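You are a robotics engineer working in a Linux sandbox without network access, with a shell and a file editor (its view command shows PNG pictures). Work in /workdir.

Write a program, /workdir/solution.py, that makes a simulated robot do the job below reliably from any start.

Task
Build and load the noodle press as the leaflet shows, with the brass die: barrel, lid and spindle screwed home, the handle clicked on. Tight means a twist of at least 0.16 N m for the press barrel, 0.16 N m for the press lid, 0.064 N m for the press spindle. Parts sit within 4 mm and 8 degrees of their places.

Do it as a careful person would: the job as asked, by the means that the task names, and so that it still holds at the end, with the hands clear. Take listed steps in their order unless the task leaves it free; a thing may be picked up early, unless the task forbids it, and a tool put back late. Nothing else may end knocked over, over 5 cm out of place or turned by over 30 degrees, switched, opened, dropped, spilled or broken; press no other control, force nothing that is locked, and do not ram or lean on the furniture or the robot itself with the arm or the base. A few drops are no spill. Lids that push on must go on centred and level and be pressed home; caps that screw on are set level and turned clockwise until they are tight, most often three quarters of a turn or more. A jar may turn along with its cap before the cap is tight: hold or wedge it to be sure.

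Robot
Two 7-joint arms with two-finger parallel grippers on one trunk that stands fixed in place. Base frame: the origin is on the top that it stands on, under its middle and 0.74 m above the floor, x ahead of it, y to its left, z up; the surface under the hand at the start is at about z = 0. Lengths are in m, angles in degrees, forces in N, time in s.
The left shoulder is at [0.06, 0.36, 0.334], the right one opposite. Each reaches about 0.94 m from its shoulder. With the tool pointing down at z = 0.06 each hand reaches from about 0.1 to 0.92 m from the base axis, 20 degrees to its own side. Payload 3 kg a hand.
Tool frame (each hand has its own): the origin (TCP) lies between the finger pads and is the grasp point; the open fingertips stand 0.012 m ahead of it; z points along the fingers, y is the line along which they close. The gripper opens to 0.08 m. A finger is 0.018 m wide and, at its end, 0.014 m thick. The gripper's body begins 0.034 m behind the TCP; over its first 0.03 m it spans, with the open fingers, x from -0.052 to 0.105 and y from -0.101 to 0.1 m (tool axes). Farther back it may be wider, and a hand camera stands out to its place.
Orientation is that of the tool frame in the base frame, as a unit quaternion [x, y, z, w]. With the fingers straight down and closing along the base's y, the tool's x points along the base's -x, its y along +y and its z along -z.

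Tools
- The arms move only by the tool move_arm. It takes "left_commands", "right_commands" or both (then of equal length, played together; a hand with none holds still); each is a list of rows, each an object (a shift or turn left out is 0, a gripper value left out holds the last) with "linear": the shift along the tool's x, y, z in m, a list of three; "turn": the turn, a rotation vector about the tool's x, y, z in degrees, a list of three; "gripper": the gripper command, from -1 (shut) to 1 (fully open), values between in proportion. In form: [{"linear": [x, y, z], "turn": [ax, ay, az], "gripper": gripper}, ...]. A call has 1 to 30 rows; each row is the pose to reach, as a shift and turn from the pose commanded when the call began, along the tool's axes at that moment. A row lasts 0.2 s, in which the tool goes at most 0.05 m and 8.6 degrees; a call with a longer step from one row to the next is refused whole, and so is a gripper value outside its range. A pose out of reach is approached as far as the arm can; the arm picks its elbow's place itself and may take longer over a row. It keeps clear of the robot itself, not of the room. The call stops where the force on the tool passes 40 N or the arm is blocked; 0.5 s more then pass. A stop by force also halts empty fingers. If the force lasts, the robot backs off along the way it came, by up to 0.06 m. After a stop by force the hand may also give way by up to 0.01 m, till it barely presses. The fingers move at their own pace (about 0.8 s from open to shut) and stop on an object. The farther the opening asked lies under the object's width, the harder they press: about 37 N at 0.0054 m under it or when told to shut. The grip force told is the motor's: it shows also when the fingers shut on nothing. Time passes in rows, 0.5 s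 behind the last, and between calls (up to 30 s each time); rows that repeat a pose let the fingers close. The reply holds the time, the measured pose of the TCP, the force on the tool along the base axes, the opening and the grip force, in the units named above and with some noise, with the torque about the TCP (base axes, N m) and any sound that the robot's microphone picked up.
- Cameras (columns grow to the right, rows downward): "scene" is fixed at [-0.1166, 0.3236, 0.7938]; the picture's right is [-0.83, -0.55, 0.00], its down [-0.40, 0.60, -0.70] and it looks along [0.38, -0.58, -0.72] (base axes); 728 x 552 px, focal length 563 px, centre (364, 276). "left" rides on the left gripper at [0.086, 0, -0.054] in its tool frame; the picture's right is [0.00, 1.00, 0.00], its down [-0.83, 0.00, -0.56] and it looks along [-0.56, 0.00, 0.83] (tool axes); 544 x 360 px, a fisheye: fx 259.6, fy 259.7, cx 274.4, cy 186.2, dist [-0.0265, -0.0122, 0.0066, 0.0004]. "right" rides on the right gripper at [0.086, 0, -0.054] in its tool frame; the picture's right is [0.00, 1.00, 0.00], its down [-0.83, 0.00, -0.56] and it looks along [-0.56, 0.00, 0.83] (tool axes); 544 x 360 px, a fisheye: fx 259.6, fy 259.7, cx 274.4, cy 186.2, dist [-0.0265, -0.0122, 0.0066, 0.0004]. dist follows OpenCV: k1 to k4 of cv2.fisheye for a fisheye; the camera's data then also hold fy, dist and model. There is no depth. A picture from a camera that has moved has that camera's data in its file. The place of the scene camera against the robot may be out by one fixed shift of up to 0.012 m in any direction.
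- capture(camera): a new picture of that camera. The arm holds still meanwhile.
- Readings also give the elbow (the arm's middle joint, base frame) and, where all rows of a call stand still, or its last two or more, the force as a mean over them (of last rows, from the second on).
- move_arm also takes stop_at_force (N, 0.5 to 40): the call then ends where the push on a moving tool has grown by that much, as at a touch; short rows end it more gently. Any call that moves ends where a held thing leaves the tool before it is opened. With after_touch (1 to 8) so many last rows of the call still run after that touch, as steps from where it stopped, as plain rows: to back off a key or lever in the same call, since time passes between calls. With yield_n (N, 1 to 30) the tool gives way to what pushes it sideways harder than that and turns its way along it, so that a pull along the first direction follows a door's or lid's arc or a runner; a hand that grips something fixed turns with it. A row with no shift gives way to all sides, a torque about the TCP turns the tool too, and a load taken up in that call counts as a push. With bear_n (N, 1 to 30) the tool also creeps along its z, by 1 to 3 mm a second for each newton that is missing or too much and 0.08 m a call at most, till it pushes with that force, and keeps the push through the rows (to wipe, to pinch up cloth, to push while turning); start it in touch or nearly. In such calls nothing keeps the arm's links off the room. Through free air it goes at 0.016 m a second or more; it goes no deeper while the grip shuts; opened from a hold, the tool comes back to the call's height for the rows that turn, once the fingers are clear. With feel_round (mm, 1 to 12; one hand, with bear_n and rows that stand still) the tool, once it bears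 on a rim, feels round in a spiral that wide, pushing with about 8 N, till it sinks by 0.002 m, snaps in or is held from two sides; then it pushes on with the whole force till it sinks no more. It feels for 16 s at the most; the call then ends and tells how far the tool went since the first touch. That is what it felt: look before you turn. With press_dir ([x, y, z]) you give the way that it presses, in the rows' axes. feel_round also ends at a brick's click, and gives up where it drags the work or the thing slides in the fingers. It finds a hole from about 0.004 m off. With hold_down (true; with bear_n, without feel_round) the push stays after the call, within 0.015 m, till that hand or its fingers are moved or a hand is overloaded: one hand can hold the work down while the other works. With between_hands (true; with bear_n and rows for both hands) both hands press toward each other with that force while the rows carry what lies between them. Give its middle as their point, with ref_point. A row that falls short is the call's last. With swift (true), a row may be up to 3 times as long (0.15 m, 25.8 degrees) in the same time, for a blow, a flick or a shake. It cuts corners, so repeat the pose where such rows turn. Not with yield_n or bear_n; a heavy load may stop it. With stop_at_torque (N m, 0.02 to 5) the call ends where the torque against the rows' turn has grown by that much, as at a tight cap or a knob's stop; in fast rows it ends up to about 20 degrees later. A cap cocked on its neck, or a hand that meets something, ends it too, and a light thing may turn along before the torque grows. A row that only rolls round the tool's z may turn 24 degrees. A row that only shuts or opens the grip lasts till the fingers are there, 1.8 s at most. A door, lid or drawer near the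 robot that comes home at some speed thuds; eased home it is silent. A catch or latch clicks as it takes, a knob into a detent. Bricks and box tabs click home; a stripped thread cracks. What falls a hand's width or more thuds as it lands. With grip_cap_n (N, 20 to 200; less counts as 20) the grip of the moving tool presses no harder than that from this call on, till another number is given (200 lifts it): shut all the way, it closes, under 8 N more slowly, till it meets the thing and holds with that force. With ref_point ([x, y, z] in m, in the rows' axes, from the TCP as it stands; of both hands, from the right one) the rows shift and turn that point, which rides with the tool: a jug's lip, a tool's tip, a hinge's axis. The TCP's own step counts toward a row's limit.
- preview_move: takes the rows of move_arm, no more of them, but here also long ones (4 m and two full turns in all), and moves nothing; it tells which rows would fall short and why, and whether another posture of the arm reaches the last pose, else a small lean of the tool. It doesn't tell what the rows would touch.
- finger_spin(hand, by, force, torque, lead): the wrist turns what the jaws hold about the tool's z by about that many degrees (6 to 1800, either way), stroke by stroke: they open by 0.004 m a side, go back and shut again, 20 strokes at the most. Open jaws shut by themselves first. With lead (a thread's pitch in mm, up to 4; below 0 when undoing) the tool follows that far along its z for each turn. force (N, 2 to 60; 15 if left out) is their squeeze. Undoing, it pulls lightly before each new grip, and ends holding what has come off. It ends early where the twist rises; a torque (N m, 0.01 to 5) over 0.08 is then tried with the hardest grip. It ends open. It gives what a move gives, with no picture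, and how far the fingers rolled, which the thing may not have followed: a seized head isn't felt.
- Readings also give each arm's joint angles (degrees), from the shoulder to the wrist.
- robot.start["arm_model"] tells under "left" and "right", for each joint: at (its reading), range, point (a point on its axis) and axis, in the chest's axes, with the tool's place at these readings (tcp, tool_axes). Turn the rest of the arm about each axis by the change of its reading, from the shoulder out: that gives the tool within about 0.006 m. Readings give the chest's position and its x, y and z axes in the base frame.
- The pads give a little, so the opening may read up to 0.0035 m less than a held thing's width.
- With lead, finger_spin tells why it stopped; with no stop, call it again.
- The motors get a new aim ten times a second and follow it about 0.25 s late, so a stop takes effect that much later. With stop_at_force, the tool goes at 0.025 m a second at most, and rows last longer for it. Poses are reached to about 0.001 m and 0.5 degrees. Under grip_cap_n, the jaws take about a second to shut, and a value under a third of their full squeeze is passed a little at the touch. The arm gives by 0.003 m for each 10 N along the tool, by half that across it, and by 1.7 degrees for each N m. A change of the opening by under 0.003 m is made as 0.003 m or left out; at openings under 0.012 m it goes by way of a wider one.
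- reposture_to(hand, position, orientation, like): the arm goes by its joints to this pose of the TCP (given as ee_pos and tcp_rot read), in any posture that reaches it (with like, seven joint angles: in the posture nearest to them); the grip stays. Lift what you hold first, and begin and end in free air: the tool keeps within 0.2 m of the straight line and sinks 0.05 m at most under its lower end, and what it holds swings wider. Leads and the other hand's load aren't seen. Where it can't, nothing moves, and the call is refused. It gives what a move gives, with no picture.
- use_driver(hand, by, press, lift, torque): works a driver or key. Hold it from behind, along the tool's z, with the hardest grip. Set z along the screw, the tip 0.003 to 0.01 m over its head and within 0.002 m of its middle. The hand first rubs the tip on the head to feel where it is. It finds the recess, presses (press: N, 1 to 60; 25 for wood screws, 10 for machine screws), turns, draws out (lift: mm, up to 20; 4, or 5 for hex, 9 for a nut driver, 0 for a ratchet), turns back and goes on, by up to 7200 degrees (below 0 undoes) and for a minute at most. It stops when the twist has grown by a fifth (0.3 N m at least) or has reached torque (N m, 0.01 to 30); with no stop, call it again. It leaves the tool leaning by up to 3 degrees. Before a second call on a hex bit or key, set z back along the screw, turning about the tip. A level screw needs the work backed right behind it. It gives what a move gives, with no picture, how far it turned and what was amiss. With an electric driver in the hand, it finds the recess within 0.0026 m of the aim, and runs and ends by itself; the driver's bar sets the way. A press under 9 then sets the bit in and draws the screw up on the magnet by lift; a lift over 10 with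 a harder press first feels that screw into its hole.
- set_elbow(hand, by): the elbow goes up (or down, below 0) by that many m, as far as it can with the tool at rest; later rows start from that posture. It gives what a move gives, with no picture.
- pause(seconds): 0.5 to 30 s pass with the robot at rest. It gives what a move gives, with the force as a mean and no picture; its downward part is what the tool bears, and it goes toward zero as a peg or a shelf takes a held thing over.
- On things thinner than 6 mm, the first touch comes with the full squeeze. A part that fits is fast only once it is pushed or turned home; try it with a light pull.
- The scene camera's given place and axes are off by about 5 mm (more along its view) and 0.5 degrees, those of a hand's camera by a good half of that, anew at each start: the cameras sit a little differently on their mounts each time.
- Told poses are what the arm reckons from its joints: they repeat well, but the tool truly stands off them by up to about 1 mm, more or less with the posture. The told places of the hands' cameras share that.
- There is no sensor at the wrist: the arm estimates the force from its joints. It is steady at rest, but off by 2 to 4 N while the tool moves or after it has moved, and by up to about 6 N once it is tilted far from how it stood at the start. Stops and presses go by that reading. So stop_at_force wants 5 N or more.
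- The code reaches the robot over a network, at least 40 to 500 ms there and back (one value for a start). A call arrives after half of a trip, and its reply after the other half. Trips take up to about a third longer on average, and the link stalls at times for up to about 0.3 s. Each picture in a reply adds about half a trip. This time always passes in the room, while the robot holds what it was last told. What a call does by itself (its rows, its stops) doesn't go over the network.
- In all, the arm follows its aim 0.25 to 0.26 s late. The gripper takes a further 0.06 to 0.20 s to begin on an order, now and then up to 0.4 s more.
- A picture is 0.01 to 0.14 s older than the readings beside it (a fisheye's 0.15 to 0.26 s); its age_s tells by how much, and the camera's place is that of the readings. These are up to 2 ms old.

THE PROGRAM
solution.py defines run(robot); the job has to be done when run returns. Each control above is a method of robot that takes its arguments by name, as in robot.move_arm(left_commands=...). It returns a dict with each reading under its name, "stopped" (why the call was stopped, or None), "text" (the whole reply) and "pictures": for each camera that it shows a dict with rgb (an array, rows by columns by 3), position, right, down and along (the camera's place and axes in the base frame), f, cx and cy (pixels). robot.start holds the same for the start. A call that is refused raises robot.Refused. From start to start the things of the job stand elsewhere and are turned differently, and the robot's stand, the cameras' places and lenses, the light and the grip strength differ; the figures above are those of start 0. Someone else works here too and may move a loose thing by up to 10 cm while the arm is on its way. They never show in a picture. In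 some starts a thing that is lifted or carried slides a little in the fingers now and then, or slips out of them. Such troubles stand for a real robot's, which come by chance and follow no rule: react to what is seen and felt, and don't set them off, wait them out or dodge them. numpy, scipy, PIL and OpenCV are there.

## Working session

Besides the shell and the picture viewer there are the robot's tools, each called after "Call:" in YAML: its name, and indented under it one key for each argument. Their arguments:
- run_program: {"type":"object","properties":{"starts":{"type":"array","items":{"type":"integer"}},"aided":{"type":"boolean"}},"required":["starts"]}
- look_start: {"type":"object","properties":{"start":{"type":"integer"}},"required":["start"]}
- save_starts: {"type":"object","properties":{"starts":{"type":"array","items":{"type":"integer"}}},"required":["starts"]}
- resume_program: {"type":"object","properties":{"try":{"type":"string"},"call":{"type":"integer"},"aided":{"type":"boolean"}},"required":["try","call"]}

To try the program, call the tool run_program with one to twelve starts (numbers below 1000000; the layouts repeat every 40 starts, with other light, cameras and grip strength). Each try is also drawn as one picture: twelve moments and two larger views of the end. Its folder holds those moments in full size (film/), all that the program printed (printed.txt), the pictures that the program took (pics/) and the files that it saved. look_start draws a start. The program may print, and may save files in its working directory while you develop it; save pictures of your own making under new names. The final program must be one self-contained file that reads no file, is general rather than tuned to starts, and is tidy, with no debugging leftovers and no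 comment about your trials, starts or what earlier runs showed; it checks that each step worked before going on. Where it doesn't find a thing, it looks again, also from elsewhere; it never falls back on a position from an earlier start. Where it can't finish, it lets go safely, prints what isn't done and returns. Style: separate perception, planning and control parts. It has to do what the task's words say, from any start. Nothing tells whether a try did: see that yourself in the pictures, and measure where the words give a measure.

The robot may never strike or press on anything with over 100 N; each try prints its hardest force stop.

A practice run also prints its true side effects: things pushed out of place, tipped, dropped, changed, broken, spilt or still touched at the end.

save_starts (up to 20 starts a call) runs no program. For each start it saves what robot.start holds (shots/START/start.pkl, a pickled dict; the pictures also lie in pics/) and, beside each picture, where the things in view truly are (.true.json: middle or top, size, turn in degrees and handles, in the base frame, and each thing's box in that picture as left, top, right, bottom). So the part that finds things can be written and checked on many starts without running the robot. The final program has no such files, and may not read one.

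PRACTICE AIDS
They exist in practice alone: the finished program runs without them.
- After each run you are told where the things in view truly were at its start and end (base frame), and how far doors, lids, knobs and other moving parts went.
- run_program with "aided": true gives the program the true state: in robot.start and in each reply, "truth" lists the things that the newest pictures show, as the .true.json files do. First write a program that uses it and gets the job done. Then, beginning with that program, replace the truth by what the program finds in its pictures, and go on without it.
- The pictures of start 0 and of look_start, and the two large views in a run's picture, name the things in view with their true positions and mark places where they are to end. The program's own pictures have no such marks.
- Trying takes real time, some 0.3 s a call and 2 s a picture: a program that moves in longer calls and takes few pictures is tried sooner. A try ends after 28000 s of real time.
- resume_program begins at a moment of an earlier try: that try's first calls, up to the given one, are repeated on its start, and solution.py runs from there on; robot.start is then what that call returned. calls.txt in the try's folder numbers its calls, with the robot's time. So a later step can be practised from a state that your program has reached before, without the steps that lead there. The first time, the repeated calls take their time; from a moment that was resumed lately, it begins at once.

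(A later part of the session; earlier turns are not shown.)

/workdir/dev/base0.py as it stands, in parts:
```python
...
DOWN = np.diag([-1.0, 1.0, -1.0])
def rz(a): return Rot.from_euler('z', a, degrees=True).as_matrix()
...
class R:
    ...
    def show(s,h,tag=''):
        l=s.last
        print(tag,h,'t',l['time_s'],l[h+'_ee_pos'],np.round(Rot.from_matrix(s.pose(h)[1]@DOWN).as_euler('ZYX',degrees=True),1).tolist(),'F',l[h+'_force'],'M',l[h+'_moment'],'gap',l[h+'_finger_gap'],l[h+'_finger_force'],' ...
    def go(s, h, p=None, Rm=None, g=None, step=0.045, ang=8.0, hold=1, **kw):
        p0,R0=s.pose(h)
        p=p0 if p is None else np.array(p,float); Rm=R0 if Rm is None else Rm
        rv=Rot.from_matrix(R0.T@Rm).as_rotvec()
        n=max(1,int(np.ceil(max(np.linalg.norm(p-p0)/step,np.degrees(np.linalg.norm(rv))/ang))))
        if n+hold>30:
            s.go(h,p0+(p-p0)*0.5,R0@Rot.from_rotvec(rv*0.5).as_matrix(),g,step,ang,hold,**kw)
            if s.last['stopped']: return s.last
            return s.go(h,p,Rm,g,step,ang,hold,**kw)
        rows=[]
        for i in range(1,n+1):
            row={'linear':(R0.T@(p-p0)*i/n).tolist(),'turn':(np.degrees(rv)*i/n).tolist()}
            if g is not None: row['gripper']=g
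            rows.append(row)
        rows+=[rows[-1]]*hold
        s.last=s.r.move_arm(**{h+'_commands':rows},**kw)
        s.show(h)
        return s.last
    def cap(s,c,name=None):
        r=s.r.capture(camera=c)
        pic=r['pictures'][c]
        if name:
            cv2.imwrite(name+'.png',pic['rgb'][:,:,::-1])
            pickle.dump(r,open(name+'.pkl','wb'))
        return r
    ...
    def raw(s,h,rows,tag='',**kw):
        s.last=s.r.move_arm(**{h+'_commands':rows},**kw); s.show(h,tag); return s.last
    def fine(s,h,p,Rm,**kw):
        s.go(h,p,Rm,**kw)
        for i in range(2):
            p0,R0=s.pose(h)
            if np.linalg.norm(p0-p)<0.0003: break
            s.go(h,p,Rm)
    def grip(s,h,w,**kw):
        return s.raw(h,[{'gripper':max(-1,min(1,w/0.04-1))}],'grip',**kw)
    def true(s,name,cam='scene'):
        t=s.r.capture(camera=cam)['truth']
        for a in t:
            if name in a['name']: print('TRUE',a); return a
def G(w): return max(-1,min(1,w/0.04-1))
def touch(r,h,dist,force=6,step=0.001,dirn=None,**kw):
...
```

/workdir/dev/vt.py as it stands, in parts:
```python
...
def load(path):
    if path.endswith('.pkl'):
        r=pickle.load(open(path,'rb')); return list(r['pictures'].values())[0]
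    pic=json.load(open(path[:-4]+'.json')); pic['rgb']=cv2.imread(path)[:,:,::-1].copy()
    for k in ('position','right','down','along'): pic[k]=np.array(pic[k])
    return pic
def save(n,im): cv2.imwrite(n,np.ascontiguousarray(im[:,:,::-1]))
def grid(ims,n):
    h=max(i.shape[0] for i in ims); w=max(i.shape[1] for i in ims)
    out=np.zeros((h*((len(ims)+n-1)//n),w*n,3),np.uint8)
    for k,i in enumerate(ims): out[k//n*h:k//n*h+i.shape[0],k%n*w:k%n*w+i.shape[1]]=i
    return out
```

```bash
cd /workdir; d=$(ls -d runs/* | tail -1); cut -c1-520 $d/printed.txt | grep -v ^right; cat $d/calls.txt | tail -22;  python3 -c "
import sys; sys.path.insert(0,'dev')
from vt import *
d='$d/'
save('v/a.png',grid([load(d+f'b{i}.pkl')['rgb'][::-1,::-1] for i in range(6)],3))
"
```

```text
 left t 117.0 [0.4258, -0.0412, 0.1303] [-59.7, 0.4, -0.1] F [1.7, 0.8, -0.3] M [-0.16, 0.1, 0.12] gap 0.0799 0.0 STOP  {}
 left t 118.8 [0.4263, -0.0414, 0.0752] [-60.2, -0.2, -0.0] F [0.7, -0.4, 0.0] M [-0.1, -0.05, 0.01] gap 0.0799 0.1 STOP  {}
grip left t 120.7 [0.4264, -0.0415, 0.0753] [-60.2, -0.2, -0.0] F [1.1, -0.9, -0.3] M [-0.1, 0.0, -0.04] gap 0.0508 36.6 STOP  {}
grip left t 122.0 [0.4264, -0.0415, 0.0753] [-60.2, -0.2, -0.0] F [0.8, -0.3, -0.2] M [-0.11, 0.03, -0.02] gap 0.0697 0.1 STOP  {}
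 left t 124.6 [0.4258, -0.041, 0.0748] [0.1, -0.2, -0.1] F [-0.3, -1.4, 0.4] M [0.03, -0.12, 0.03] gap 0.0697 0.1 STOP  {}
grip left t 126.3 [0.4261, -0.0405, 0.0749] [0.1, -0.2, -0.2] F [-0.3, -1.0, 0.0] M [0.01, -0.12, 0.07] gap 0.05 37.0 STOP  {}
TRUE {'name': 'press barrel', 'centre': [0.425, -0.041, 0.046], 'size': [0.058, 0.058, 0.092], 'yaw': 180.0, 'tilt': 0, 'foot_top_z': [0.0, 0.092]}
 left t 128.6 [0.4258, -0.0412, 0.1996] [0.0, 0.0, 0.2] F [0.5, -1.1, -2.4] M [0.02, -0.09, -0.01] gap 0.05 37.4 STOP  {}
 left t 130.4 [0.3091, -0.1604, 0.2006] [-0.0, -0.1, 0.2] F [2.6, -0.6, -3.1] M [0.14, 0.15, -0.04] gap 0.05 36.8 STOP  {}
 left t 131.5 [0.3096, -0.1597, 0.1597] [-0.1, 0.2, -0.3] F [0.6, 0.1, -1.2] M [0.05, -0.1, 0.1] gap 0.05 36.8 STOP  {}
 left t 132.7 [0.3095, -0.1596, 0.1597] [-0.1, -0.2, 0.1] F [0.1, -0.5, -2.6] M [0.0, -0.09, 0.02] gap 0.05 36.5 STOP  {}
 left t 133.8 [0.3095, -0.1596, 0.1598] [-0.1, -0.2, 0.0] F [0.1, -0.5, -2.6] M [0.0, -0.09, 0.02] gap 0.05 37.0 STOP  {}
TRUE {'name': 'press barrel', 'centre': [0.308, -0.16, 0.131], 'size': [0.058, 0.058, 0.092], 'yaw': 180.0, 'tilt': 0, 'foot_top_z': [0.085, 0.177]}
touch left t 139.2 [0.3107, -0.1594, 0.1432] [0.1, 0.1, -0.1] F [1.9, -0.6, -3.6] M [-0.15, -0.15, 0.15] gap 0.05 37.1 STOP stopped in row 19 (left hand): the force on the tool changed by as much as was asked; the commanded pose now lies on the row's line, as far along as the tool got {}
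TRUE {'name': 'press barrel', 'centre': [0.31, -0.16, 0.114], 'size': [0.058, 0.058, 0.092], 'yaw': -179.0, 'tilt': 0, 'foot_top_z': [0.068, 0.16]}
time_s: 139.2
left_ee_pos: [0.3107, -0.1594, 0.1432]
left_tcp_rot: [-0.001, 1.0, -0.001, -0.001]
left_force: [1.9, -0.6, -3.6]
left_moment: [-0.15, -0.15, 0.15]
left_finger_gap: 0.05
left_finger_force: 37.1
left_joint angles: [99.3, 24.9, -35.5, 120.9, 22.3, 40.5, 49.1]
left_elbow: [0.0759, 0.1611, 0.592]
left joints allow a turn about the tool's z of: [310.0, -90.0]
chest position: [0.0001, 0.0001, 0.334]
chest axes: [[1.0, 0.0, 0.0], [0.0, 1.0, 0.0], [0.0, 0.0, 1.0]]
stops so far: 2, the hardest at 40 N
stopped in row 19 (left hand): the force on the tool changed by as much as was asked; the commanded pose now lies on the row's line, as far along as the tool got
spin left t 147.4 [0.3099, -0.1597, 0.1426] [-90.2, 0.1, -0.2] F [0.6, 0.2, -0.9] M [-0.1, -0.11, 0.09] gap 0.064 0.1 STOP  {'fingers rolled': 90.0, 'strokes': 2}
   q [66.3, 20.4, -2.0, 121.5, 1.3, 38.3, -26.6]
time_s: 147.4
left_ee_pos: [0.3099, -0.1597, 0.1426]
left_tcp_rot: [0.708, 0.706, -0.001, -0.002]
left_force: [0.6, 0.2, -0.9]
left_mean force: [1.1, 0.18, -0.96]
left_moment: [-0.1, -0.11, 0.09]
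left_finger_gap: 0.064
left_finger_force: 0.1
left_joint angles: [66.3, 20.4, -2.0, 121.5, 1.3, 38.3, -26.6]
left_elbow: [0.1381, 0.1887, 0.6012]
chest position: [0.0001, 0.0001, 0.334]
chest axes: [[1.0, 0.0, 0.0], [0.0, 1.0, 0.0], [0.0, 0.0, 1.0]]
stops so far: 2, the hardest at 40 N
fingers rolled: 90.0
strokes: 2
TRUE {'name': 'press barrel', 'centre': [0.31, -0.16, 0.113], 'size': [0.058, 0.058, 0.092], 'yaw': 90.0, 'tilt': 0, 'foot_top_z': [0.067, 0.159]}
spin left t 157.1 [0.3108, -0.159, 0.1421] [90.0, -0.2, 0.0] F [0.9, -1.6, 0.6] M [-0.01, -0.12, 0.02] gap 0.064 0.1 STOP  {'fingers rolled': 180.0, 'strokes': 2}
   q [21.5, 28.0, 43.5, 120.3, -28.7, 42.4, -186.5]
TRUE {'name': 'press barrel', 'centre': [0.31, -0.16, 0.112], 'size': [0.058, 0.058, 0.092], 'yaw': -90.0, 'tilt': 0, 'foot_top_z': [0.066, 0.158]}
spin left t 183.9 [0.3108, -0.1594, 0.1405] [90.0, -0.2, 0.1] F [-0.4, -2.5, -0.3] M [0.16, -0.29, 0.06] gap 0.0751 0.0 STOP  {'fingers rolled': 180.0, 'strokes': 3}
   q [17.9, 30.3, 47.4, 119.8, -32.5, 43.8, -184.0]
TRUE {'name': 'press barrel', 'centre': [0.31, -0.16, 0.11], 'size': [0.058, 0.058, 0.092], 'yaw': 90.0, 'tilt': 0, 'foot_top_z': [0.064, 0.156]}
spin left t 208.7 [0.3107, -0.1593, 0.1394] [90.2, -0.2, -0.2] F [1.5, -1.6, 0.6] M [-0.02, 0.09, -0.03] gap 0.064 0.1 STOP  {'fingers rolled': 180.0, 'strokes': 3}
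   q [15.3, 32.0, 50.3, 119.7, -35.9, 44.6, -181.7]
TRUE {'name': 'press barrel', 'centre': [0.31, -0.16, 0.109], 'size': [0.058, 0.058, 0.092], 'yaw': -90.0, 'tilt': 0, 'foot_top_z': [0.063, 0.155]}
spin left t 232.2 [0.3108, -0.1594, 0.1392] [-176.0, 0.2, 0.0] F [-1.0, -0.4, 0.0] M [-0.13, -0.07, 0.21] gap 0.0645 0.0 STOP the twist at the wrist rose to the torque asked for {'fingers rolled': 82.0, 'strokes': 3}
   q [28.6, 25.7, 36.1, 120.8, -23.5, 40.3, -95.8]
TRUE {'name': 'press barrel', 'centre': [0.31, -0.16, 0.108], 'size': [0.058, 0.058, 0.092], 'yaw': -173.0, 'tilt': 0, 'foot_top_z': [0.062, 0.154]}
102 132.7 s move_arm
103 133.8 s move_arm
104 134.1 s capture
105 134.5 s capture
106 139.2 s move_arm
107 139.5 s capture
108 140.0 s capture
109 147.4 s finger_spin
110 147.7 s capture
111 148.1 s capture
112 157.1 s finger_spin
113 157.3 s capture
114 157.7 s capture
115 183.9 s finger_spin
116 184.1 s capture
117 184.5 s capture
118 208.7 s finger_spin
119 209.0 s capture
120 209.3 s capture
121 232.2 s finger_spin
122 232.4 s capture
123 232.8 s capture
```

View /workdir/v/a.png

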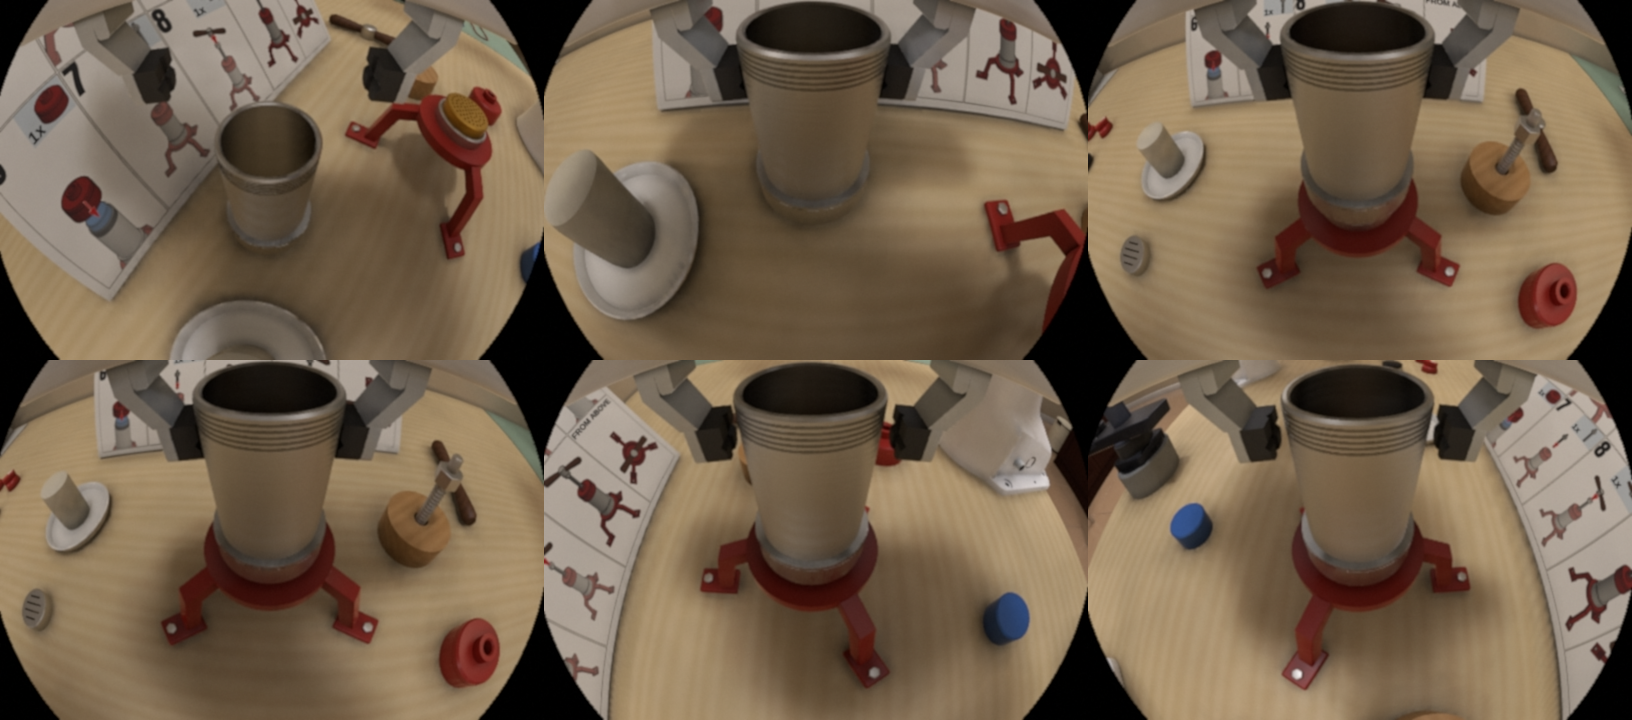

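```bash
cd /workdir; cat dev/base0.py > solution.py; cat >> solution.py <<'EOF'
def run(robot):
    r=R(robot); h='left'
    r.last=robot.pause(seconds=0.5)
    r.grip(h,0.08)
    r.go(h,S+[0,0,0.20]); r.cap(h,'b0')
    B=np.array([0.380,0.066,0.0])
    Rm=rz(-90)@DOWN
    r.go(h,B+[0,0,0.2],Rm,g=1)
    r.go(h,B+[0,0,0.11],Rm,g=1); r.cap(h,'b1')
    r.fine(h,B+[0,0,0.062],Rm)
    for w in [0.043,0.042,0.041,0.0405,0.040,0.0395,0.039]:
        r.grip(h,0.05); r.grip(h,w); x=r.raw(h,[{},{}],str(w))
        r.true('dough r',h)
        if x[h+'_finger_force']>3: break
    r.cap(h,'b2')
    r.go(h,B+[0,0,0.09],Rm);r.true('dough r',h)
    r.go(h,B+[0,0,0.24],Rm);r.true('dough r',h)
    r.go(h,S+[0,0,0.24],Rm)
    r.fine(h,S+[0,0,0.222],Rm); r.cap(h,'b3');r.true('dough r',h)
    r.go(h,S+[0,0,0.168],Rm,step=0.003,stop_at_force=6); r.cap(h,'b4');r.true('dough r',h)
    r.grip(h,0.055);r.true('dough r',h)
    r.go(h,S+[0,0,0.22],Rm); r.cap(h,'b5')
    B=np.array([0.14,-0.108,0.0]); Rm=rz(-180)@DOWN
    r.go(h,B+[0,0,0.2],Rm,g=1)
    r.go(h,B+[0,0,0.08],Rm,g=G(0.065)); r.cap(h,'b6')
    r.fine(h,B+[0,0,0.026],Rm); r.grip(h,0)
    r.go(h,B+[0,0,0.2],Rm); r.true('piston',h)
    Rm=rz(-90)@DOWN
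    r.go(h,S+[0,0,0.2],Rm); r.cap(h,'b7')
    r.fine(h,S+[0,0,0.186],Rm); r.true('piston',h)
    touch(r,h,0.03); r.true('piston',h)
    r.grip(h,0.06); r.true('piston',h)
    r.go(h,S+[0,0,0.22],Rm); r.cap(h,'b8')
EOF
```

```text
(no output)
```

Call:
resume_program:
  try: "runs/006_start0"
  call: 121
  aided: true

```text
start 0: the program ran to its end; ended at 323 s after 77 calls; force stops 0; side effects: none; picture: runs/007_start0/film.png
truly, at the start (base frame, m): brass vermicelli die middle [0.134, 0.054, 0.007], turned -128.0 degrees; rice dough roll middle [0.38, 0.066, 0.034], turned 111.0 degrees; press piston middle [0.14, -0.108, 0.012], turned 167.0 degrees; press barrel middle [0.367, -0.062, 0.027], turned 86.0 degrees; press lid middle [0.225, -0.331, 0.019], turned 156.0 degrees; press spindle middle [0.353, -0.299, 0.056], turned -58.0 degrees; press handle middle [0.439, -0.402, 0.012], turned 172.0 degrees; leaflet middle [0.583, -0.124, 0.133], turned -91.0 degrees; dough saucer middle [0.38, 0.066, 0.007], turned 111.0 degrees; spindle block middle [0.353, -0.299, 0.015], turned 122.0 degrees
truly, at the end (base frame, m): rice dough roll middle [0.38, 0.066, 0.034], turned 111.0 degrees; press piston middle [0.311, -0.16, 0.093], turned -103.0 degrees; press barrel middle [0.31, -0.16, 0.108], turned -173.0 degrees; press lid middle [0.225, -0.331, 0.019], turned 156.0 degrees; press spindle middle [0.353, -0.299, 0.056], turned -58.0 degrees; press handle middle [0.439, -0.402, 0.012], turned 172.0 degrees; spindle block middle [0.353, -0.299, 0.015], turned 122.0 degrees; leaflet middle [0.583, -0.124, 0.133], turned -91.0 degrees; dough saucer middle [0.38, 0.066, 0.007], turned 111.0 degrees; steel ribbon die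 middle [0.26, 0.08, 0.007], turned -90.0 degrees
9] [179.9, -0.1, -0.3] F [0.2, -0.6, -0.1] M [0.25, -0.27, 0.09] gap 0.0799 0.1 STOP  {}
 left t 297.9 [0.1392, -0.1086, 0.0804] [180.0, 0.1, 0.0] F [0.5, 0.2, -1.1] M [-0.06, -0.26, 0.07] gap 0.0651 0.1 STOP  {}
 left t 299.6 [0.1403, -0.1086, 0.0254] [180.0, -0.3, 0.3] F [-1.1, -1.5, -0.3] M [0.0, -0.23, 0.08] gap 0.0651 0.3 STOP  {}
 left t 300.8 [0.1402, -0.1086, 0.0264] [180.0, 0.2, 0.0] F [-1.4, -0.9, -0.8] M [-0.3, -0.26, -0.08] gap 0.0651 0.1 STOP  {}
 left t 301.9 [0.1397, -0.1078, 0.0262] [180.0, 0.2, 0.0] F [-1.2, -0.8, -1.0] M [-0.21, -0.32, 0.05] gap 0.0651 0.1 STOP  {}
grip left t 303.8 [0.1397, -0.1078, 0.0263] [180.0, 0.2, -0.1] F [-1.3, -0.8, -1.0] M [-0.2, -0.33, 0.05] gap 0.0424 37.0 STOP  {}
 left t 305.6 [0.1404, -0.1083, 0.1994] [179.9, 0.0, 0.0] F [0.5, -1.5, -1.2] M [0.17, -0.13, -0.02] gap 0.0424 36.5 STOP  {}
TRUE {'name': 'press piston', 'centre': [0.141, -0.108, 0.185], 'size': [0.044, 0.044, 0.024], 'yaw': 167.0, 'tilt': 0, 'foot_top_z': [0.173, 0.197]}
 left t 309.3 [0.3095, -0.1588, 0.1994] [-90.2, 0.1, -0.1] F [-0.8, -0.9, -0.2] M [-0.01, -0.09, -0.11] gap 0.0424 36.6 STOP  {}
 left t 310.9 [0.3098, -0.1605, 0.186] [-89.7, 0.1, 0.1] F [0.1, -0.2, 0.0] M [0.02, -0.18, 0.08] gap 0.0424 37.3 STOP  {}
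 left t 312.1 [0.3094, -0.1595, 0.1862] [-90.2, -0.2, -0.4] F [-0.1, -0.8, -0.5] M [0.03, -0.04, -0.07] gap 0.0424 37.6 STOP  {}
 left t 313.3 [0.3093, -0.1596, 0.186] [-90.2, 0.2, -0.0] F [-0.4, 0.6, -0.6] M [-0.21, -0.14, 0.04] gap 0.0424 37.0 STOP  {}
TRUE {'name': 'press piston', 'centre': [0.309, -0.159, 0.172], 'size': [0.044, 0.044, 0.024], 'yaw': -103.0, 'tilt': 0, 'foot_top_z': [0.16, 0.184]}
touch left t 318.8 [0.3102, -0.1603, 0.1662] [-90.2, 0.2, -0.0] F [0.8, -0.4, 0.8] M [-0.21, -0.15, 0.19] gap 0.0424 37.2 STOP stopped in row 22 (left hand): the force on the tool changed by as much as was asked; the commanded pose now lies on the row's line, as far along as the tool got {}
TRUE {'name': 'press piston', 'centre': [0.31, -0.16, 0.152], 'size': [0.044, 0.044, 0.024], 'yaw': -103.0, 'tilt': 0, 'foot_top_z': [0.14, 0.164]}
grip left t 320.4 [0.3098, -0.1594, 0.1664] [-90.2, 0.2, -0.0] F [-0.5, -0.5, 0.0] M [0.01, -0.27, -0.04] gap 0.0605 0.2 STOP  {}
TRUE {'name': 'press piston', 'centre': [0.311, -0.16, 0.093], 'size': [0.044, 0.044, 0.024], 'yaw': -103.0, 'tilt': 0, 'foot_top_z': [0.081, 0.105]}
 left t 322.1 [0.3095, -0.1597, 0.2195] [-89.7, -0.0, 0.2] F [-0.2, -1.4, 0.1] M [0.11, -0.09, -0.01] gap 0.0605 0.1 STOP  {}
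```

```bash
cd /workdir; d=$(ls -d runs/* | tail -1); cut -c1-200 $d/printed.txt | grep -v ^right; cat $d/calls.txt | tail -3;  python3 -c "
import sys; sys.path.insert(0,'dev')
from vt import *
d='$d/'
save('v/a.png',grid([load(d+f'b{i}.pkl')['rgb'][::-1,::-1] for i in range(9)],3))
"
```

```text
grip left t 234.6 [0.3108, -0.1593, 0.1391] [-176.0, 0.2, 0.0] F [-1.1, -0.4, 0.0] M [-0.13, -0.06, 0.21] gap 0.0799 0.0 STOP  {}
 left t 235.9 [0.3097, -0.1597, 0.2001] [-175.9, 0.2, 0.0] F [1.1, -0.2, -0.6] M [-0.05, -0.1, -0.08] gap 0.0799 0.1 STOP  {}
 left t 239.5 [0.3806, 0.0653, 0.2] [-90.0, 0.1, -0.1] F [-0.1, -1.1, 0.0] M [-0.08, -0.34, 0.07] gap 0.0799 0.0 STOP  {}
 left t 241.1 [0.3796, 0.066, 0.1096] [-90.2, 0.1, -0.1] F [0.0, -1.1, 0.5] M [0.14, -0.05, 0.06] gap 0.0799 0.1 STOP  {}
 left t 242.9 [0.3809, 0.0656, 0.0625] [-90.2, -0.2, 0.1] F [0.1, -0.4, -0.2] M [0.1, -0.04, 0.14] gap 0.0799 0.1 STOP  {}
 left t 244.0 [0.3802, 0.0666, 0.0624] [-90.2, -0.2, 0.1] F [0.3, -0.6, -0.1] M [0.11, -0.25, -0.02] gap 0.0799 0.0 STOP  {}
 left t 245.2 [0.3793, 0.0657, 0.0611] [-89.6, 0.2, -0.1] F [0.0, -0.4, 0.9] M [-0.09, -0.14, 0.16] gap 0.0799 0.1 STOP  {}
grip left t 246.4 [0.3793, 0.0657, 0.0612] [-89.6, 0.2, -0.1] F [0.1, -0.4, 0.8] M [-0.09, -0.14, 0.16] gap 0.05 0.0 STOP  {}
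grip left t 247.6 [0.3793, 0.0657, 0.0611] [-89.7, 0.2, -0.1] F [0.0, -0.4, 0.8] M [-0.09, -0.15, 0.16] gap 0.0429 0.1 STOP  {}
0.043 left t 248.7 [0.3793, 0.0656, 0.0612] [-89.7, 0.2, -0.1] F [0.0, -0.3, 0.8] M [-0.1, -0.15, 0.16] gap 0.0429 0.1 STOP  {}
TRUE {'name': 'rice dough roll', 'centre': [0.38, 0.066, 0.034], 'size': [0.041, 0.041, 0.06], 'yaw': 111.0, 'tilt': 0, 'foot_top_z': [0.004, 0.064]}
grip left t 250.2 [0.3793, 0.0657, 0.0612] [-89.7, 0.2, -0.1] F [0.0, -0.3, 0.8] M [-0.09, -0.15, 0.16] gap 0.05 0.0 STOP  {}
grip left t 251.6 [0.3793, 0.0657, 0.0612] [-89.7, 0.2, -0.1] F [0.0, -0.4, 0.8] M [-0.09, -0.14, 0.16] gap 0.0421 0.0 STOP  {}
0.042 left t 252.8 [0.3793, 0.0656, 0.0612] [-89.7, 0.2, -0.1] F [0.0, -0.3, 0.9] M [-0.1, -0.14, 0.16] gap 0.0421 0.0 STOP  {}
TRUE {'name': 'rice dough roll', 'centre': [0.38, 0.066, 0.034], 'size': [0.041, 0.041, 0.06], 'yaw': 111.0, 'tilt': 0, 'foot_top_z': [0.004, 0.064]}
grip left t 254.3 [0.3793, 0.0656, 0.0612] [-89.7, 0.2, -0.1] F [0.0, -0.3, 0.8] M [-0.1, -0.14, 0.17] gap 0.05 0.0 STOP  {}
grip left t 255.5 [0.3793, 0.0657, 0.0612] [-89.7, 0.2, -0.1] F [0.1, -0.3, 0.8] M [-0.09, -0.15, 0.17] gap 0.041 0.1 STOP  {}
0.041 left t 256.7 [0.3793, 0.0657, 0.0612] [-89.7, 0.2, -0.1] F [0.1, -0.3, 0.7] M [-0.1, -0.14, 0.17] gap 0.041 0.0 STOP  {}
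TRUE {'name': 'rice dough roll', 'centre': [0.38, 0.066, 0.034], 'size': [0.041, 0.041, 0.06], 'yaw': 111.0, 'tilt': 0, 'foot_top_z': [0.004, 0.064]}
grip left t 258.2 [0.3793, 0.0657, 0.0612] [-89.7, 0.2, -0.1] F [0.0, -0.5, 0.7] M [-0.08, -0.15, 0.16] gap 0.05 0.1 STOP  {}
grip left t 259.4 [0.3794, 0.0657, 0.0612] [-89.6, 0.2, -0.1] F [0.2, -0.3, 0.7] M [-0.09, -0.15, 0.17] gap 0.04 0.3 STOP  {}
0.0405 left t 260.6 [0.3794, 0.0657, 0.0612] [-89.6, 0.2, -0.1] F [0.1, -0.3, 0.8] M [-0.1, -0.16, 0.16] gap 0.04 0.2 STOP  {}
TRUE {'name': 'rice dough roll', 'centre': [0.38, 0.066, 0.034], 'size': [0.041, 0.041, 0.06], 'yaw': 111.0, 'tilt': 0, 'foot_top_z': [0.004, 0.064]}
grip left t 262.3 [0.3794, 0.0656, 0.0611] [-89.7, 0.2, -0.1] F [-0.1, -0.4, 0.7] M [-0.1, -0.16, 0.16] gap 0.05 0.0 STOP  {}
grip left t 263.5 [0.3794, 0.0656, 0.0611] [-89.7, 0.2, -0.1] F [-0.1, -0.4, 0.8] M [-0.1, -0.16, 0.17] gap 0.04 0.1 STOP  {}
0.04 left t 264.6 [0.3794, 0.0656, 0.0611] [-89.7, 0.2, -0.1] F [-0.1, -0.3, 0.7] M [-0.1, -0.15, 0.16] gap 0.04 0.2 STOP  {}
TRUE {'name': 'rice dough roll', 'centre': [0.38, 0.066, 0.034], 'size': [0.041, 0.041, 0.06], 'yaw': 111.0, 'tilt': 0, 'foot_top_z': [0.004, 0.064]}
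grip left t 266.2 [0.3794, 0.0656, 0.0611] [-89.7, 0.2, -0.1] F [-0.1, -0.3, 0.7] M [-0.1, -0.15, 0.16] gap 0.05 0.1 STOP  {}
grip left t 267.3 [0.3794, 0.0656, 0.0611] [-89.7, 0.2, -0.1] F [-0.1, -0.4, 0.8] M [-0.09, -0.15, 0.16] gap 0.0392 0.8 STOP  {}
0.0395 left t 268.4 [0.3794, 0.0656, 0.0611] [-89.7, 0.2, -0.1] F [0.0, -0.4, 0.8] M [-0.08, -0.16, 0.16] gap 0.0392 0.8 STOP  {}
TRUE {'name': 'rice dough roll', 'centre': [0.379, 0.066, 0.034], 'size': [0.041, 0.041, 0.06], 'yaw': 111.0, 'tilt': 0, 'foot_top_z': [0.004, 0.064]}
grip left t 270.0 [0.3794, 0.0656, 0.0611] [-89.7, 0.2, -0.1] F [0.0, -0.3, 0.7] M [-0.1, -0.15, 0.16] gap 0.0502 0.1 STOP  {}
grip left t 271.9 [0.3795, 0.0656, 0.0611] [-89.7, 0.2, -0.1] F [-0.1, -0.3, 0.8] M [-0.1, -0.16, 0.17] gap 0.0402 0.0 STOP  {}
0.039 left t 273.1 [0.3795, 0.0656, 0.0611] [-89.7, 0.2, -0.1] F [-0.2, -0.2, 0.8] M [-0.1, -0.16, 0.17] gap 0.0402 0.0 STOP  {}
TRUE {'name': 'rice dough roll', 'centre': [0.379, 0.066, 0.034], 'size': [0.041, 0.041, 0.06], 'yaw': 111.0, 'tilt': 0, 'foot_top_z': [0.004, 0.064]}
 left t 275.0 [0.38, 0.066, 0.0905] [-90.2, 0.2, -0.1] F [-1.5, 0.6, -1.3] M [-0.17, -0.24, -0.03] gap 0.0402 0.0 STOP  {}
TRUE {'name': 'rice dough roll', 'centre': [0.38, 0.066, 0.034], 'size': [0.041, 0.041, 0.06], 'yaw': 111.0, 'tilt': 0, 'foot_top_z': [0.004, 0.064]}
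 left t 277.2 [0.3797, 0.0665, 0.2402] [-90.2, -0.2, 0.0] F [1.3, -0.1, -1.7] M [-0.08, -0.02, -0.18] gap 0.0402 0.0 STOP  {}
TRUE {'name': 'rice dough roll', 'centre': [0.38, 0.066, 0.034], 'size': [0.041, 0.041, 0.06], 'yaw': 111.0, 'tilt': 0, 'foot_top_z': [0.004, 0.064]}
 left t 279.8 [0.3104, -0.1603, 0.2392] [-89.6, -0.0, 0.3] F [0.7, 0.4, -1.0] M [-0.08, -0.01, -0.04] gap 0.0402 0.0 STOP  {}
 left t 280.9 [0.309, -0.1592, 0.2225] [-90.2, 0.1, -0.4] F [-0.8, 0.5, 0.5] M [-0.02, -0.22, 0.11] gap 0.0402 0.1 STOP  {}
 left t 282.1 [0.3096, -0.1601, 0.2214] [-90.1, -0.2, 0.3] F [0.0, -0.3, 0.9] M [-0.1, -0.23, -0.02] gap 0.0402 0.1 STOP  {}
 left t 283.2 [0.3094, -0.16, 0.223] [-90.2, 0.3, -0.0] F [0.2, 0.3, -0.1] M [-0.16, -0.1, 0.02] gap 0.0402 0.2 STOP  {}
TRUE {'name': 'rice dough roll', 'centre': [0.38, 0.066, 0.034], 'size': [0.041, 0.041, 0.06], 'yaw': 111.0, 'tilt': 0, 'foot_top_z': [0.004, 0.064]}
 left t 288.8 [0.3102, -0.16, 0.1676] [-90.2, -0.3, -0.2] F [-0.1, -0.7, -1.5] M [-0.02, -0.06, 0.2] gap 0.0402 0.0 STOP  {}
TRUE {'name': 'rice dough roll', 'centre': [0.38, 0.066, 0.034], 'size': [0.041, 0.041, 0.06], 'yaw': 111.0, 'tilt': 0, 'foot_top_z': [0.004, 0.064]}
grip left t 290.8 [0.3102, -0.16, 0.1677] [-89.6, -0.3, -0.2] F [0.3, -1.0, -1.0] M [-0.03, -0.11, 0.31] gap 0.0551 0.1 STOP  {}
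TRUE {'name': 'rice dough roll', 'centre': [0.38, 0.066, 0.034], 'size': [0.041, 0.041, 0.06], 'yaw': 111.0, 'tilt': 0, 'foot_top_z': [0.004, 0.064]}
 left t 292.6 [0.3093, -0.1599, 0.2201] [-90.0, 0.0, 0.2] F [-0.3, -1.1, -0.5] M [0.11, -0.18, -0.13] gap 0.0551 0.2 STOP  {}
 left t 296.3 [0.1405, -0.1067, 0.1999] [179.9, -0.1, -0.3] F [0.2, -0.6, -0.1] M [0.25, -0.27, 0.09] gap 0.0799 0.1 STOP  {}
 left t 297.9 [0.1392, -0.1086, 0.0804] [180.0, 0.1, 0.0] F [0.5, 0.2, -1.1] M [-0.06, -0.26, 0.07] gap 0.0651 0.1 STOP  {}
 left t 299.6 [0.1403, -0.1086, 0.0254] [180.0, -0.3, 0.3] F [-1.1, -1.5, -0.3] M [0.0, -0.23, 0.08] gap 0.0651 0.3 STOP  {}
 left t 300.8 [0.1402, -0.1086, 0.0264] [180.0, 0.2, 0.0] F [-1.4, -0.9, -0.8] M [-0.3, -0.26, -0.08] gap 0.0651 0.1 STOP  {}
 left t 301.9 [0.1397, -0.1078, 0.0262] [180.0, 0.2, 0.0] F [-1.2, -0.8, -1.0] M [-0.21, -0.32, 0.05] gap 0.0651 0.1 STOP  {}
grip left t 303.8 [0.1397, -0.1078, 0.0263] [180.0, 0.2, -0.1] F [-1.3, -0.8, -1.0] M [-0.2, -0.33, 0.05] gap 0.0424 37.0 STOP  {}
 left t 305.6 [0.1404, -0.1083, 0.1994] [179.9, 0.0, 0.0] F [0.5, -1.5, -1.2] M [0.17, -0.13, -0.02] gap 0.0424 36.5 STOP  {}
TRUE {'name': 'press piston', 'centre': [0.141, -0.108, 0.185], 'size': [0.044, 0.044, 0.024], 'yaw': 167.0, 'tilt': 0, 'foot_top_z': [0.173, 0.197]}
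 left t 309.3 [0.3095, -0.1588, 0.1994] [-90.2, 0.1, -0.1] F [-0.8, -0.9, -0.2] M [-0.01, -0.09, -0.11] gap 0.0424 36.6 STOP  {}
 left t 310.9 [0.3098, -0.1605, 0.186] [-89.7, 0.1, 0.1] F [0.1, -0.2, 0.0] M [0.02, -0.18, 0.08] gap 0.0424 37.3 STOP  {}
 left t 312.1 [0.3094, -0.1595, 0.1862] [-90.2, -0.2, -0.4] F [-0.1, -0.8, -0.5] M [0.03, -0.04, -0.07] gap 0.0424 37.6 STOP  {}
 left t 313.3 [0.3093, -0.1596, 0.186] [-90.2, 0.2, -0.0] F [-0.4, 0.6, -0.6] M [-0.21, -0.14, 0.04] gap 0.0424 37.0 STOP  {}
TRUE {'name': 'press piston', 'centre': [0.309, -0.159, 0.172], 'size': [0.044, 0.044, 0.024], 'yaw': -103.0, 'tilt': 0, 'foot_top_z': [0.16, 0.184]}
touch left t 318.8 [0.3102, -0.1603, 0.1662] [-90.2, 0.2, -0.0] F [0.8, -0.4, 0.8] M [-0.21, -0.15, 0.19] gap 0.0424 37.2 STOP stopped in row 22 (left hand): the force on the tool changed by as much a
TRUE {'name': 'press piston', 'centre': [0.31, -0.16, 0.152], 'size': [0.044, 0.044, 0.024], 'yaw': -103.0, 'tilt': 0, 'foot_top_z': [0.14, 0.164]}
grip left t 320.4 [0.3098, -0.1594, 0.1664] [-90.2, 0.2, -0.0] F [-0.5, -0.5, 0.0] M [0.01, -0.27, -0.04] gap 0.0605 0.2 STOP  {}
TRUE {'name': 'press piston', 'centre': [0.311, -0.16, 0.093], 'size': [0.044, 0.044, 0.024], 'yaw': -103.0, 'tilt': 0, 'foot_top_z': [0.081, 0.105]}
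 left t 322.1 [0.3095, -0.1597, 0.2195] [-89.7, -0.0, 0.2] F [-0.2, -1.4, 0.1] M [0.11, -0.09, -0.01] gap 0.0605 0.1 STOP  {}
196 320.6 s capture
197 322.1 s move_arm
198 322.4 s capture
```

View /workdir/v/a.png

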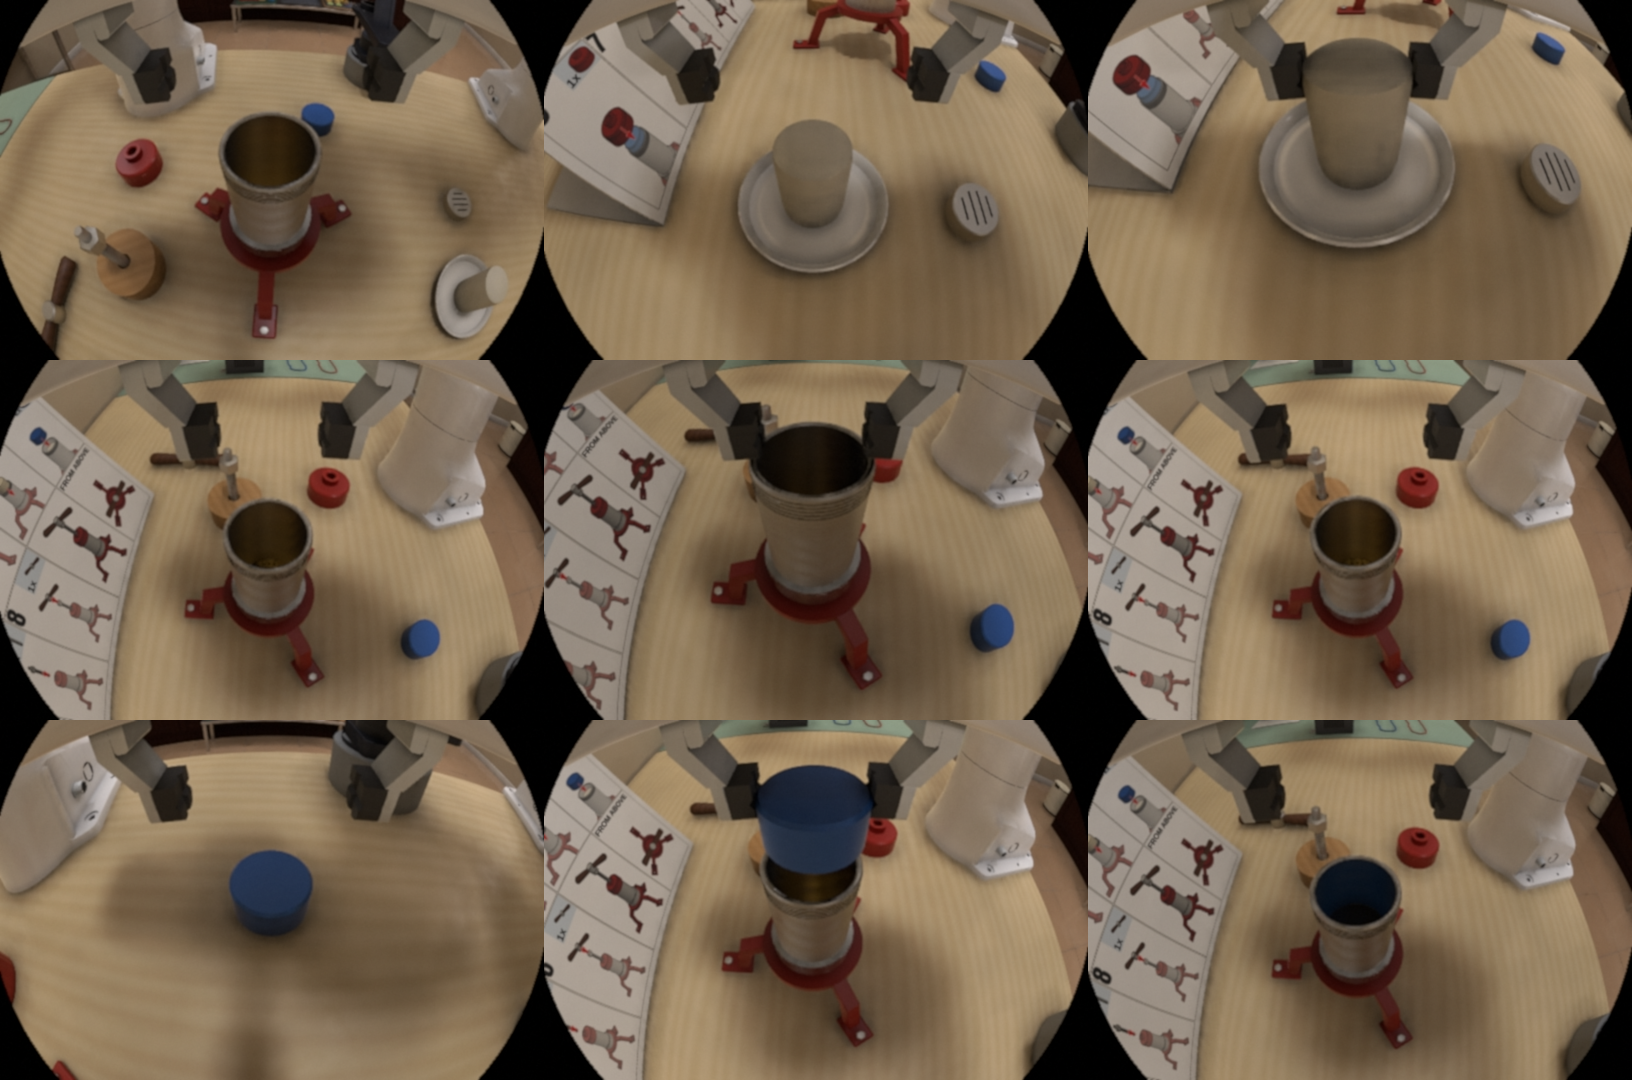

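```bash
cd /workdir; grep -n "245.2" runs/007_start0/calls.txt; python3 - <<'EOF'
s=open('dev/base0.py').read()
s=s.replace("        s.show(h)\n","        if s.last['stopped']: s.show(h)\n")
s=s.replace("print('TRUE',a); return a","print('TRUE',a['name'],a['centre'],a['size'],a['yaw'],a['tilt'],a['foot_top_z'],{k:v for k,v in a.items() if k not in('name','centre','size','yaw','tilt','foot_top_z')}); return a")
open('dev/base0.py','w').write(s)
EOF
cat dev/base0.py > solution.py; cat >> solution.py <<'EOF'
def run(robot):
    r=R(robot); h='left'
    r.last=robot.pause(seconds=0.5)
    for i,w in enumerate([0.039,0.038,0.038,0.037,0.037,0.036,0.035,0.034,0.032,0.028,0.0]):
        r.last=robot.move_arm(left_commands=[{'gripper':G(0.046)}])
        x=r.last=robot.move_arm(left_commands=[{'gripper':G(w)}])
        y=r.last=robot.pause(seconds=1.0)
        print(w,x['left_finger_gap'],x['left_finger_force'],y['left_finger_gap'],y['left_finger_force'])
        if i>3: r.true('dough r',h)
    r.cap(h,'b0'); r.grip(h,0.06); r.cap(h,'b1')
EOF
```

```text
131:131 245.2 s move_arm
```

Call:
resume_program:
  try: "runs/007_start0"
  call: 131
  aided: true

```text
start 0: the program ran to its end; ended at 299 s after 44 calls; force stops 0; side effects: np dough broken; picture: runs/008_start0/film.png
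truly, at the start (base frame, m): brass vermicelli die middle [0.134, 0.054, 0.007], turned -128.0 degrees; rice dough roll middle [0.38, 0.066, 0.034], turned 111.0 degrees; press piston middle [0.14, -0.108, 0.012], turned 167.0 degrees; press barrel middle [0.367, -0.062, 0.027], turned 86.0 degrees; press lid middle [0.225, -0.331, 0.019], turned 156.0 degrees; press spindle middle [0.353, -0.299, 0.056], turned -58.0 degrees; press handle middle [0.439, -0.402, 0.012], turned 172.0 degrees; leaflet middle [0.583, -0.124, 0.133], turned -91.0 degrees; dough saucer middle [0.38, 0.066, 0.007], turned 111.0 degrees; spindle block middle [0.353, -0.299, 0.015], turned 122.0 degrees
truly, at the end (base frame, m): rice dough roll middle [0.38, 0.066, 0.034], turned 107.0 degrees; press piston middle [0.14, -0.108, 0.012], turned 167.0 degrees; press barrel middle [0.31, -0.16, 0.108], turned -173.0 degrees; press lid middle [0.225, -0.331, 0.019], turned 156.0 degrees; press spindle middle [0.353, -0.299, 0.056], turned -58.0 degrees; press handle middle [0.439, -0.402, 0.012], turned 172.0 degrees; dough saucer middle [0.38, 0.066, 0.007], turned 111.0 degrees; steel ribbon die middle [0.26, 0.08, 0.007], turned -90.0 degrees; leaflet middle [0.583, -0.124, 0.133], turned -91.0 degrees; spindle block middle [0.353, -0.299, 0.015], turned 122.0 degrees
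0.039 0.0389 0.1 0.0392 0.5
0.038 0.0367 1.6 0.0365 1.9
0.038 0.0365 1.9 0.0365 1.9
0.037 0.0362 1.1 0.0362 1.8
0.037 0.0356 2.3 0.0356 2.0
TRUE rice dough roll [0.38, 0.066, 0.034] [0.041, 0.041, 0.06] 111.0 0 [0.004, 0.064] {}
0.036 0.0362 1.7 0.0362 1.7
TRUE rice dough roll [0.38, 0.066, 0.034] [0.041, 0.041, 0.06] 111.0 0 [0.004, 0.064] {}
0.035 0.0313 3.5 0.0354 0.6
TRUE rice dough roll [0.38, 0.066, 0.034] [0.041, 0.041, 0.06] 110.0 0 [0.004, 0.064] {}
0.034 0.0335 1.5 0.0335 1.5
TRUE rice dough roll [0.38, 0.066, 0.034] [0.041, 0.041, 0.06] 110.0 0 [0.004, 0.064] {}
0.032 0.0316 0.8 0.0321 1.2
TRUE rice dough roll [0.38, 0.066, 0.034] [0.041, 0.041, 0.06] 109.0 0 [0.004, 0.064] {}
0.028 0.0275 7.5 0.0275 7.9
TRUE rice dough roll [0.38, 0.066, 0.034] [0.041, 0.041, 0.06] 109.0 0 [0.004, 0.064] {}
0.0 0.0159 31.0 0.0143 24.9
TRUE rice dough roll [0.38, 0.066, 0.034] [0.041, 0.041, 0.06] 107.0 0 [0.004, 0.064] {}
grip left t 298.7 [0.3799, 0.0654, 0.0623] [-89.8, 0.2, 0.0] F [-0.1, -1.9, 0.7] M [-0.01, -0.2, 0.05] gap 0.0597 0.1 STOP  {}
```

```bash
cd /workdir; d=$(ls -d runs/* | tail -1); cut -c1-200 $d/printed.txt | head -8;  python3 -c "
import sys; sys.path.insert(0,'dev')
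from vt import *
d='$d/'
save('v/a.png',grid([cv2.resize(load(d+f'b{i}.pkl')['rgb'][::-1,::-1][:200,150:400],None,fx=2,fy=2) for i in range(2)],2))
"
```

```text
0.039 0.0389 0.1 0.0392 0.5
0.038 0.0367 1.6 0.0365 1.9
0.038 0.0365 1.9 0.0365 1.9
0.037 0.0362 1.1 0.0362 1.8
0.037 0.0356 2.3 0.0356 2.0
TRUE rice dough roll [0.38, 0.066, 0.034] [0.041, 0.041, 0.06] 111.0 0 [0.004, 0.064] {}
0.036 0.0362 1.7 0.0362 1.7
TRUE rice dough roll [0.38, 0.066, 0.034] [0.041, 0.041, 0.06] 111.0 0 [0.004, 0.064] {}
```

View /workdir/v/a.png

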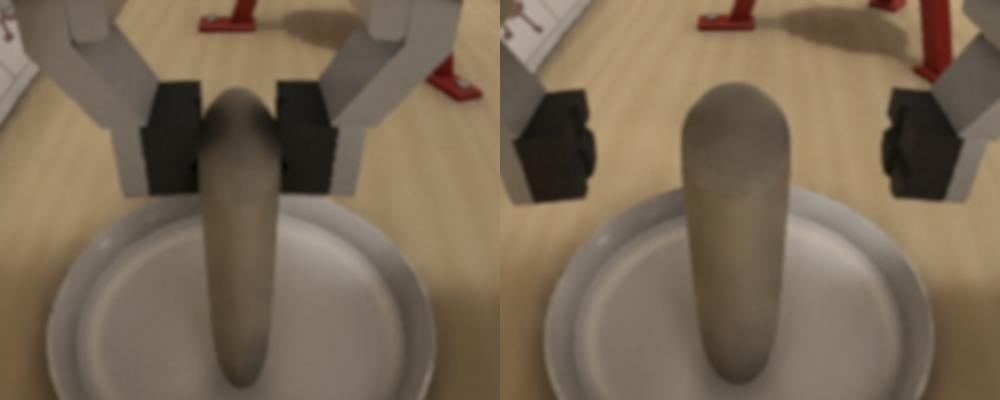

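```bash
cd /workdir; cat dev/base0.py > solution.py; cat >> solution.py <<'EOF'
def run(robot):
    r=R(robot); h='left'
    r.last=robot.pause(seconds=0.5)
    def gr(ws,h='right'):
        x=r.last=robot.move_arm(**{h+'_commands':[{'gripper':G(w)} for w in ws]}); return x[h+'_finger_gap']
    for name,seq in [('one 3mm',[[0.040],[0.037]]),('one 3.5mm',[[0.0405],[0.037]]),('one 5mm',[[0.042],[0.037]]),('one 9mm',[[0.046],[0.037]]),('ramp1',[[0.046],np.linspace(0.045,0.037,9)]),('ramp.5',[[0.043],np.linspace(0.0425,0.037,12)])]:
        out=[]
        for k in range(5):
            gr([0.055]); a=gr(seq[0]); b=gr(seq[1]); c=robot.pause(seconds=0.5)['right_finger_gap']; out.append((round(a*1000,1),round(b*1000,1),round(c*1000,1)))
        print(name,out)
    Rm=rz(-90)@DOWN; B=np.array([0.380,0.066,0.0])
    r.grip(h,0.046); r.cap(h,'b0'); r.grip(h,0.040); r.grip(h,0.0365); r.raw(h,[{},{}])
    r.go(h,B+[0,0,0.09],Rm,step=0.01);r.true('dough r',h); r.show(h)
    r.go(h,B+[0,0,0.24],Rm);r.true('dough r',h); r.show(h)
    r.go(h,S+[0,0,0.24],Rm)
    r.fine(h,S+[0,0,0.222],Rm); r.cap(h,'b1');r.true('dough r',h); r.show(h)
    r.go(h,S+[0,0,0.168],Rm,step=0.003,stop_at_force=6); r.cap(h,'b2');r.true('dough r',h)
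    r.grip(h,0.055);r.true('dough r',h)
    r.go(h,S+[0,0,0.22],Rm); r.cap(h,'b3')
EOF
```

```text
(no output)
```

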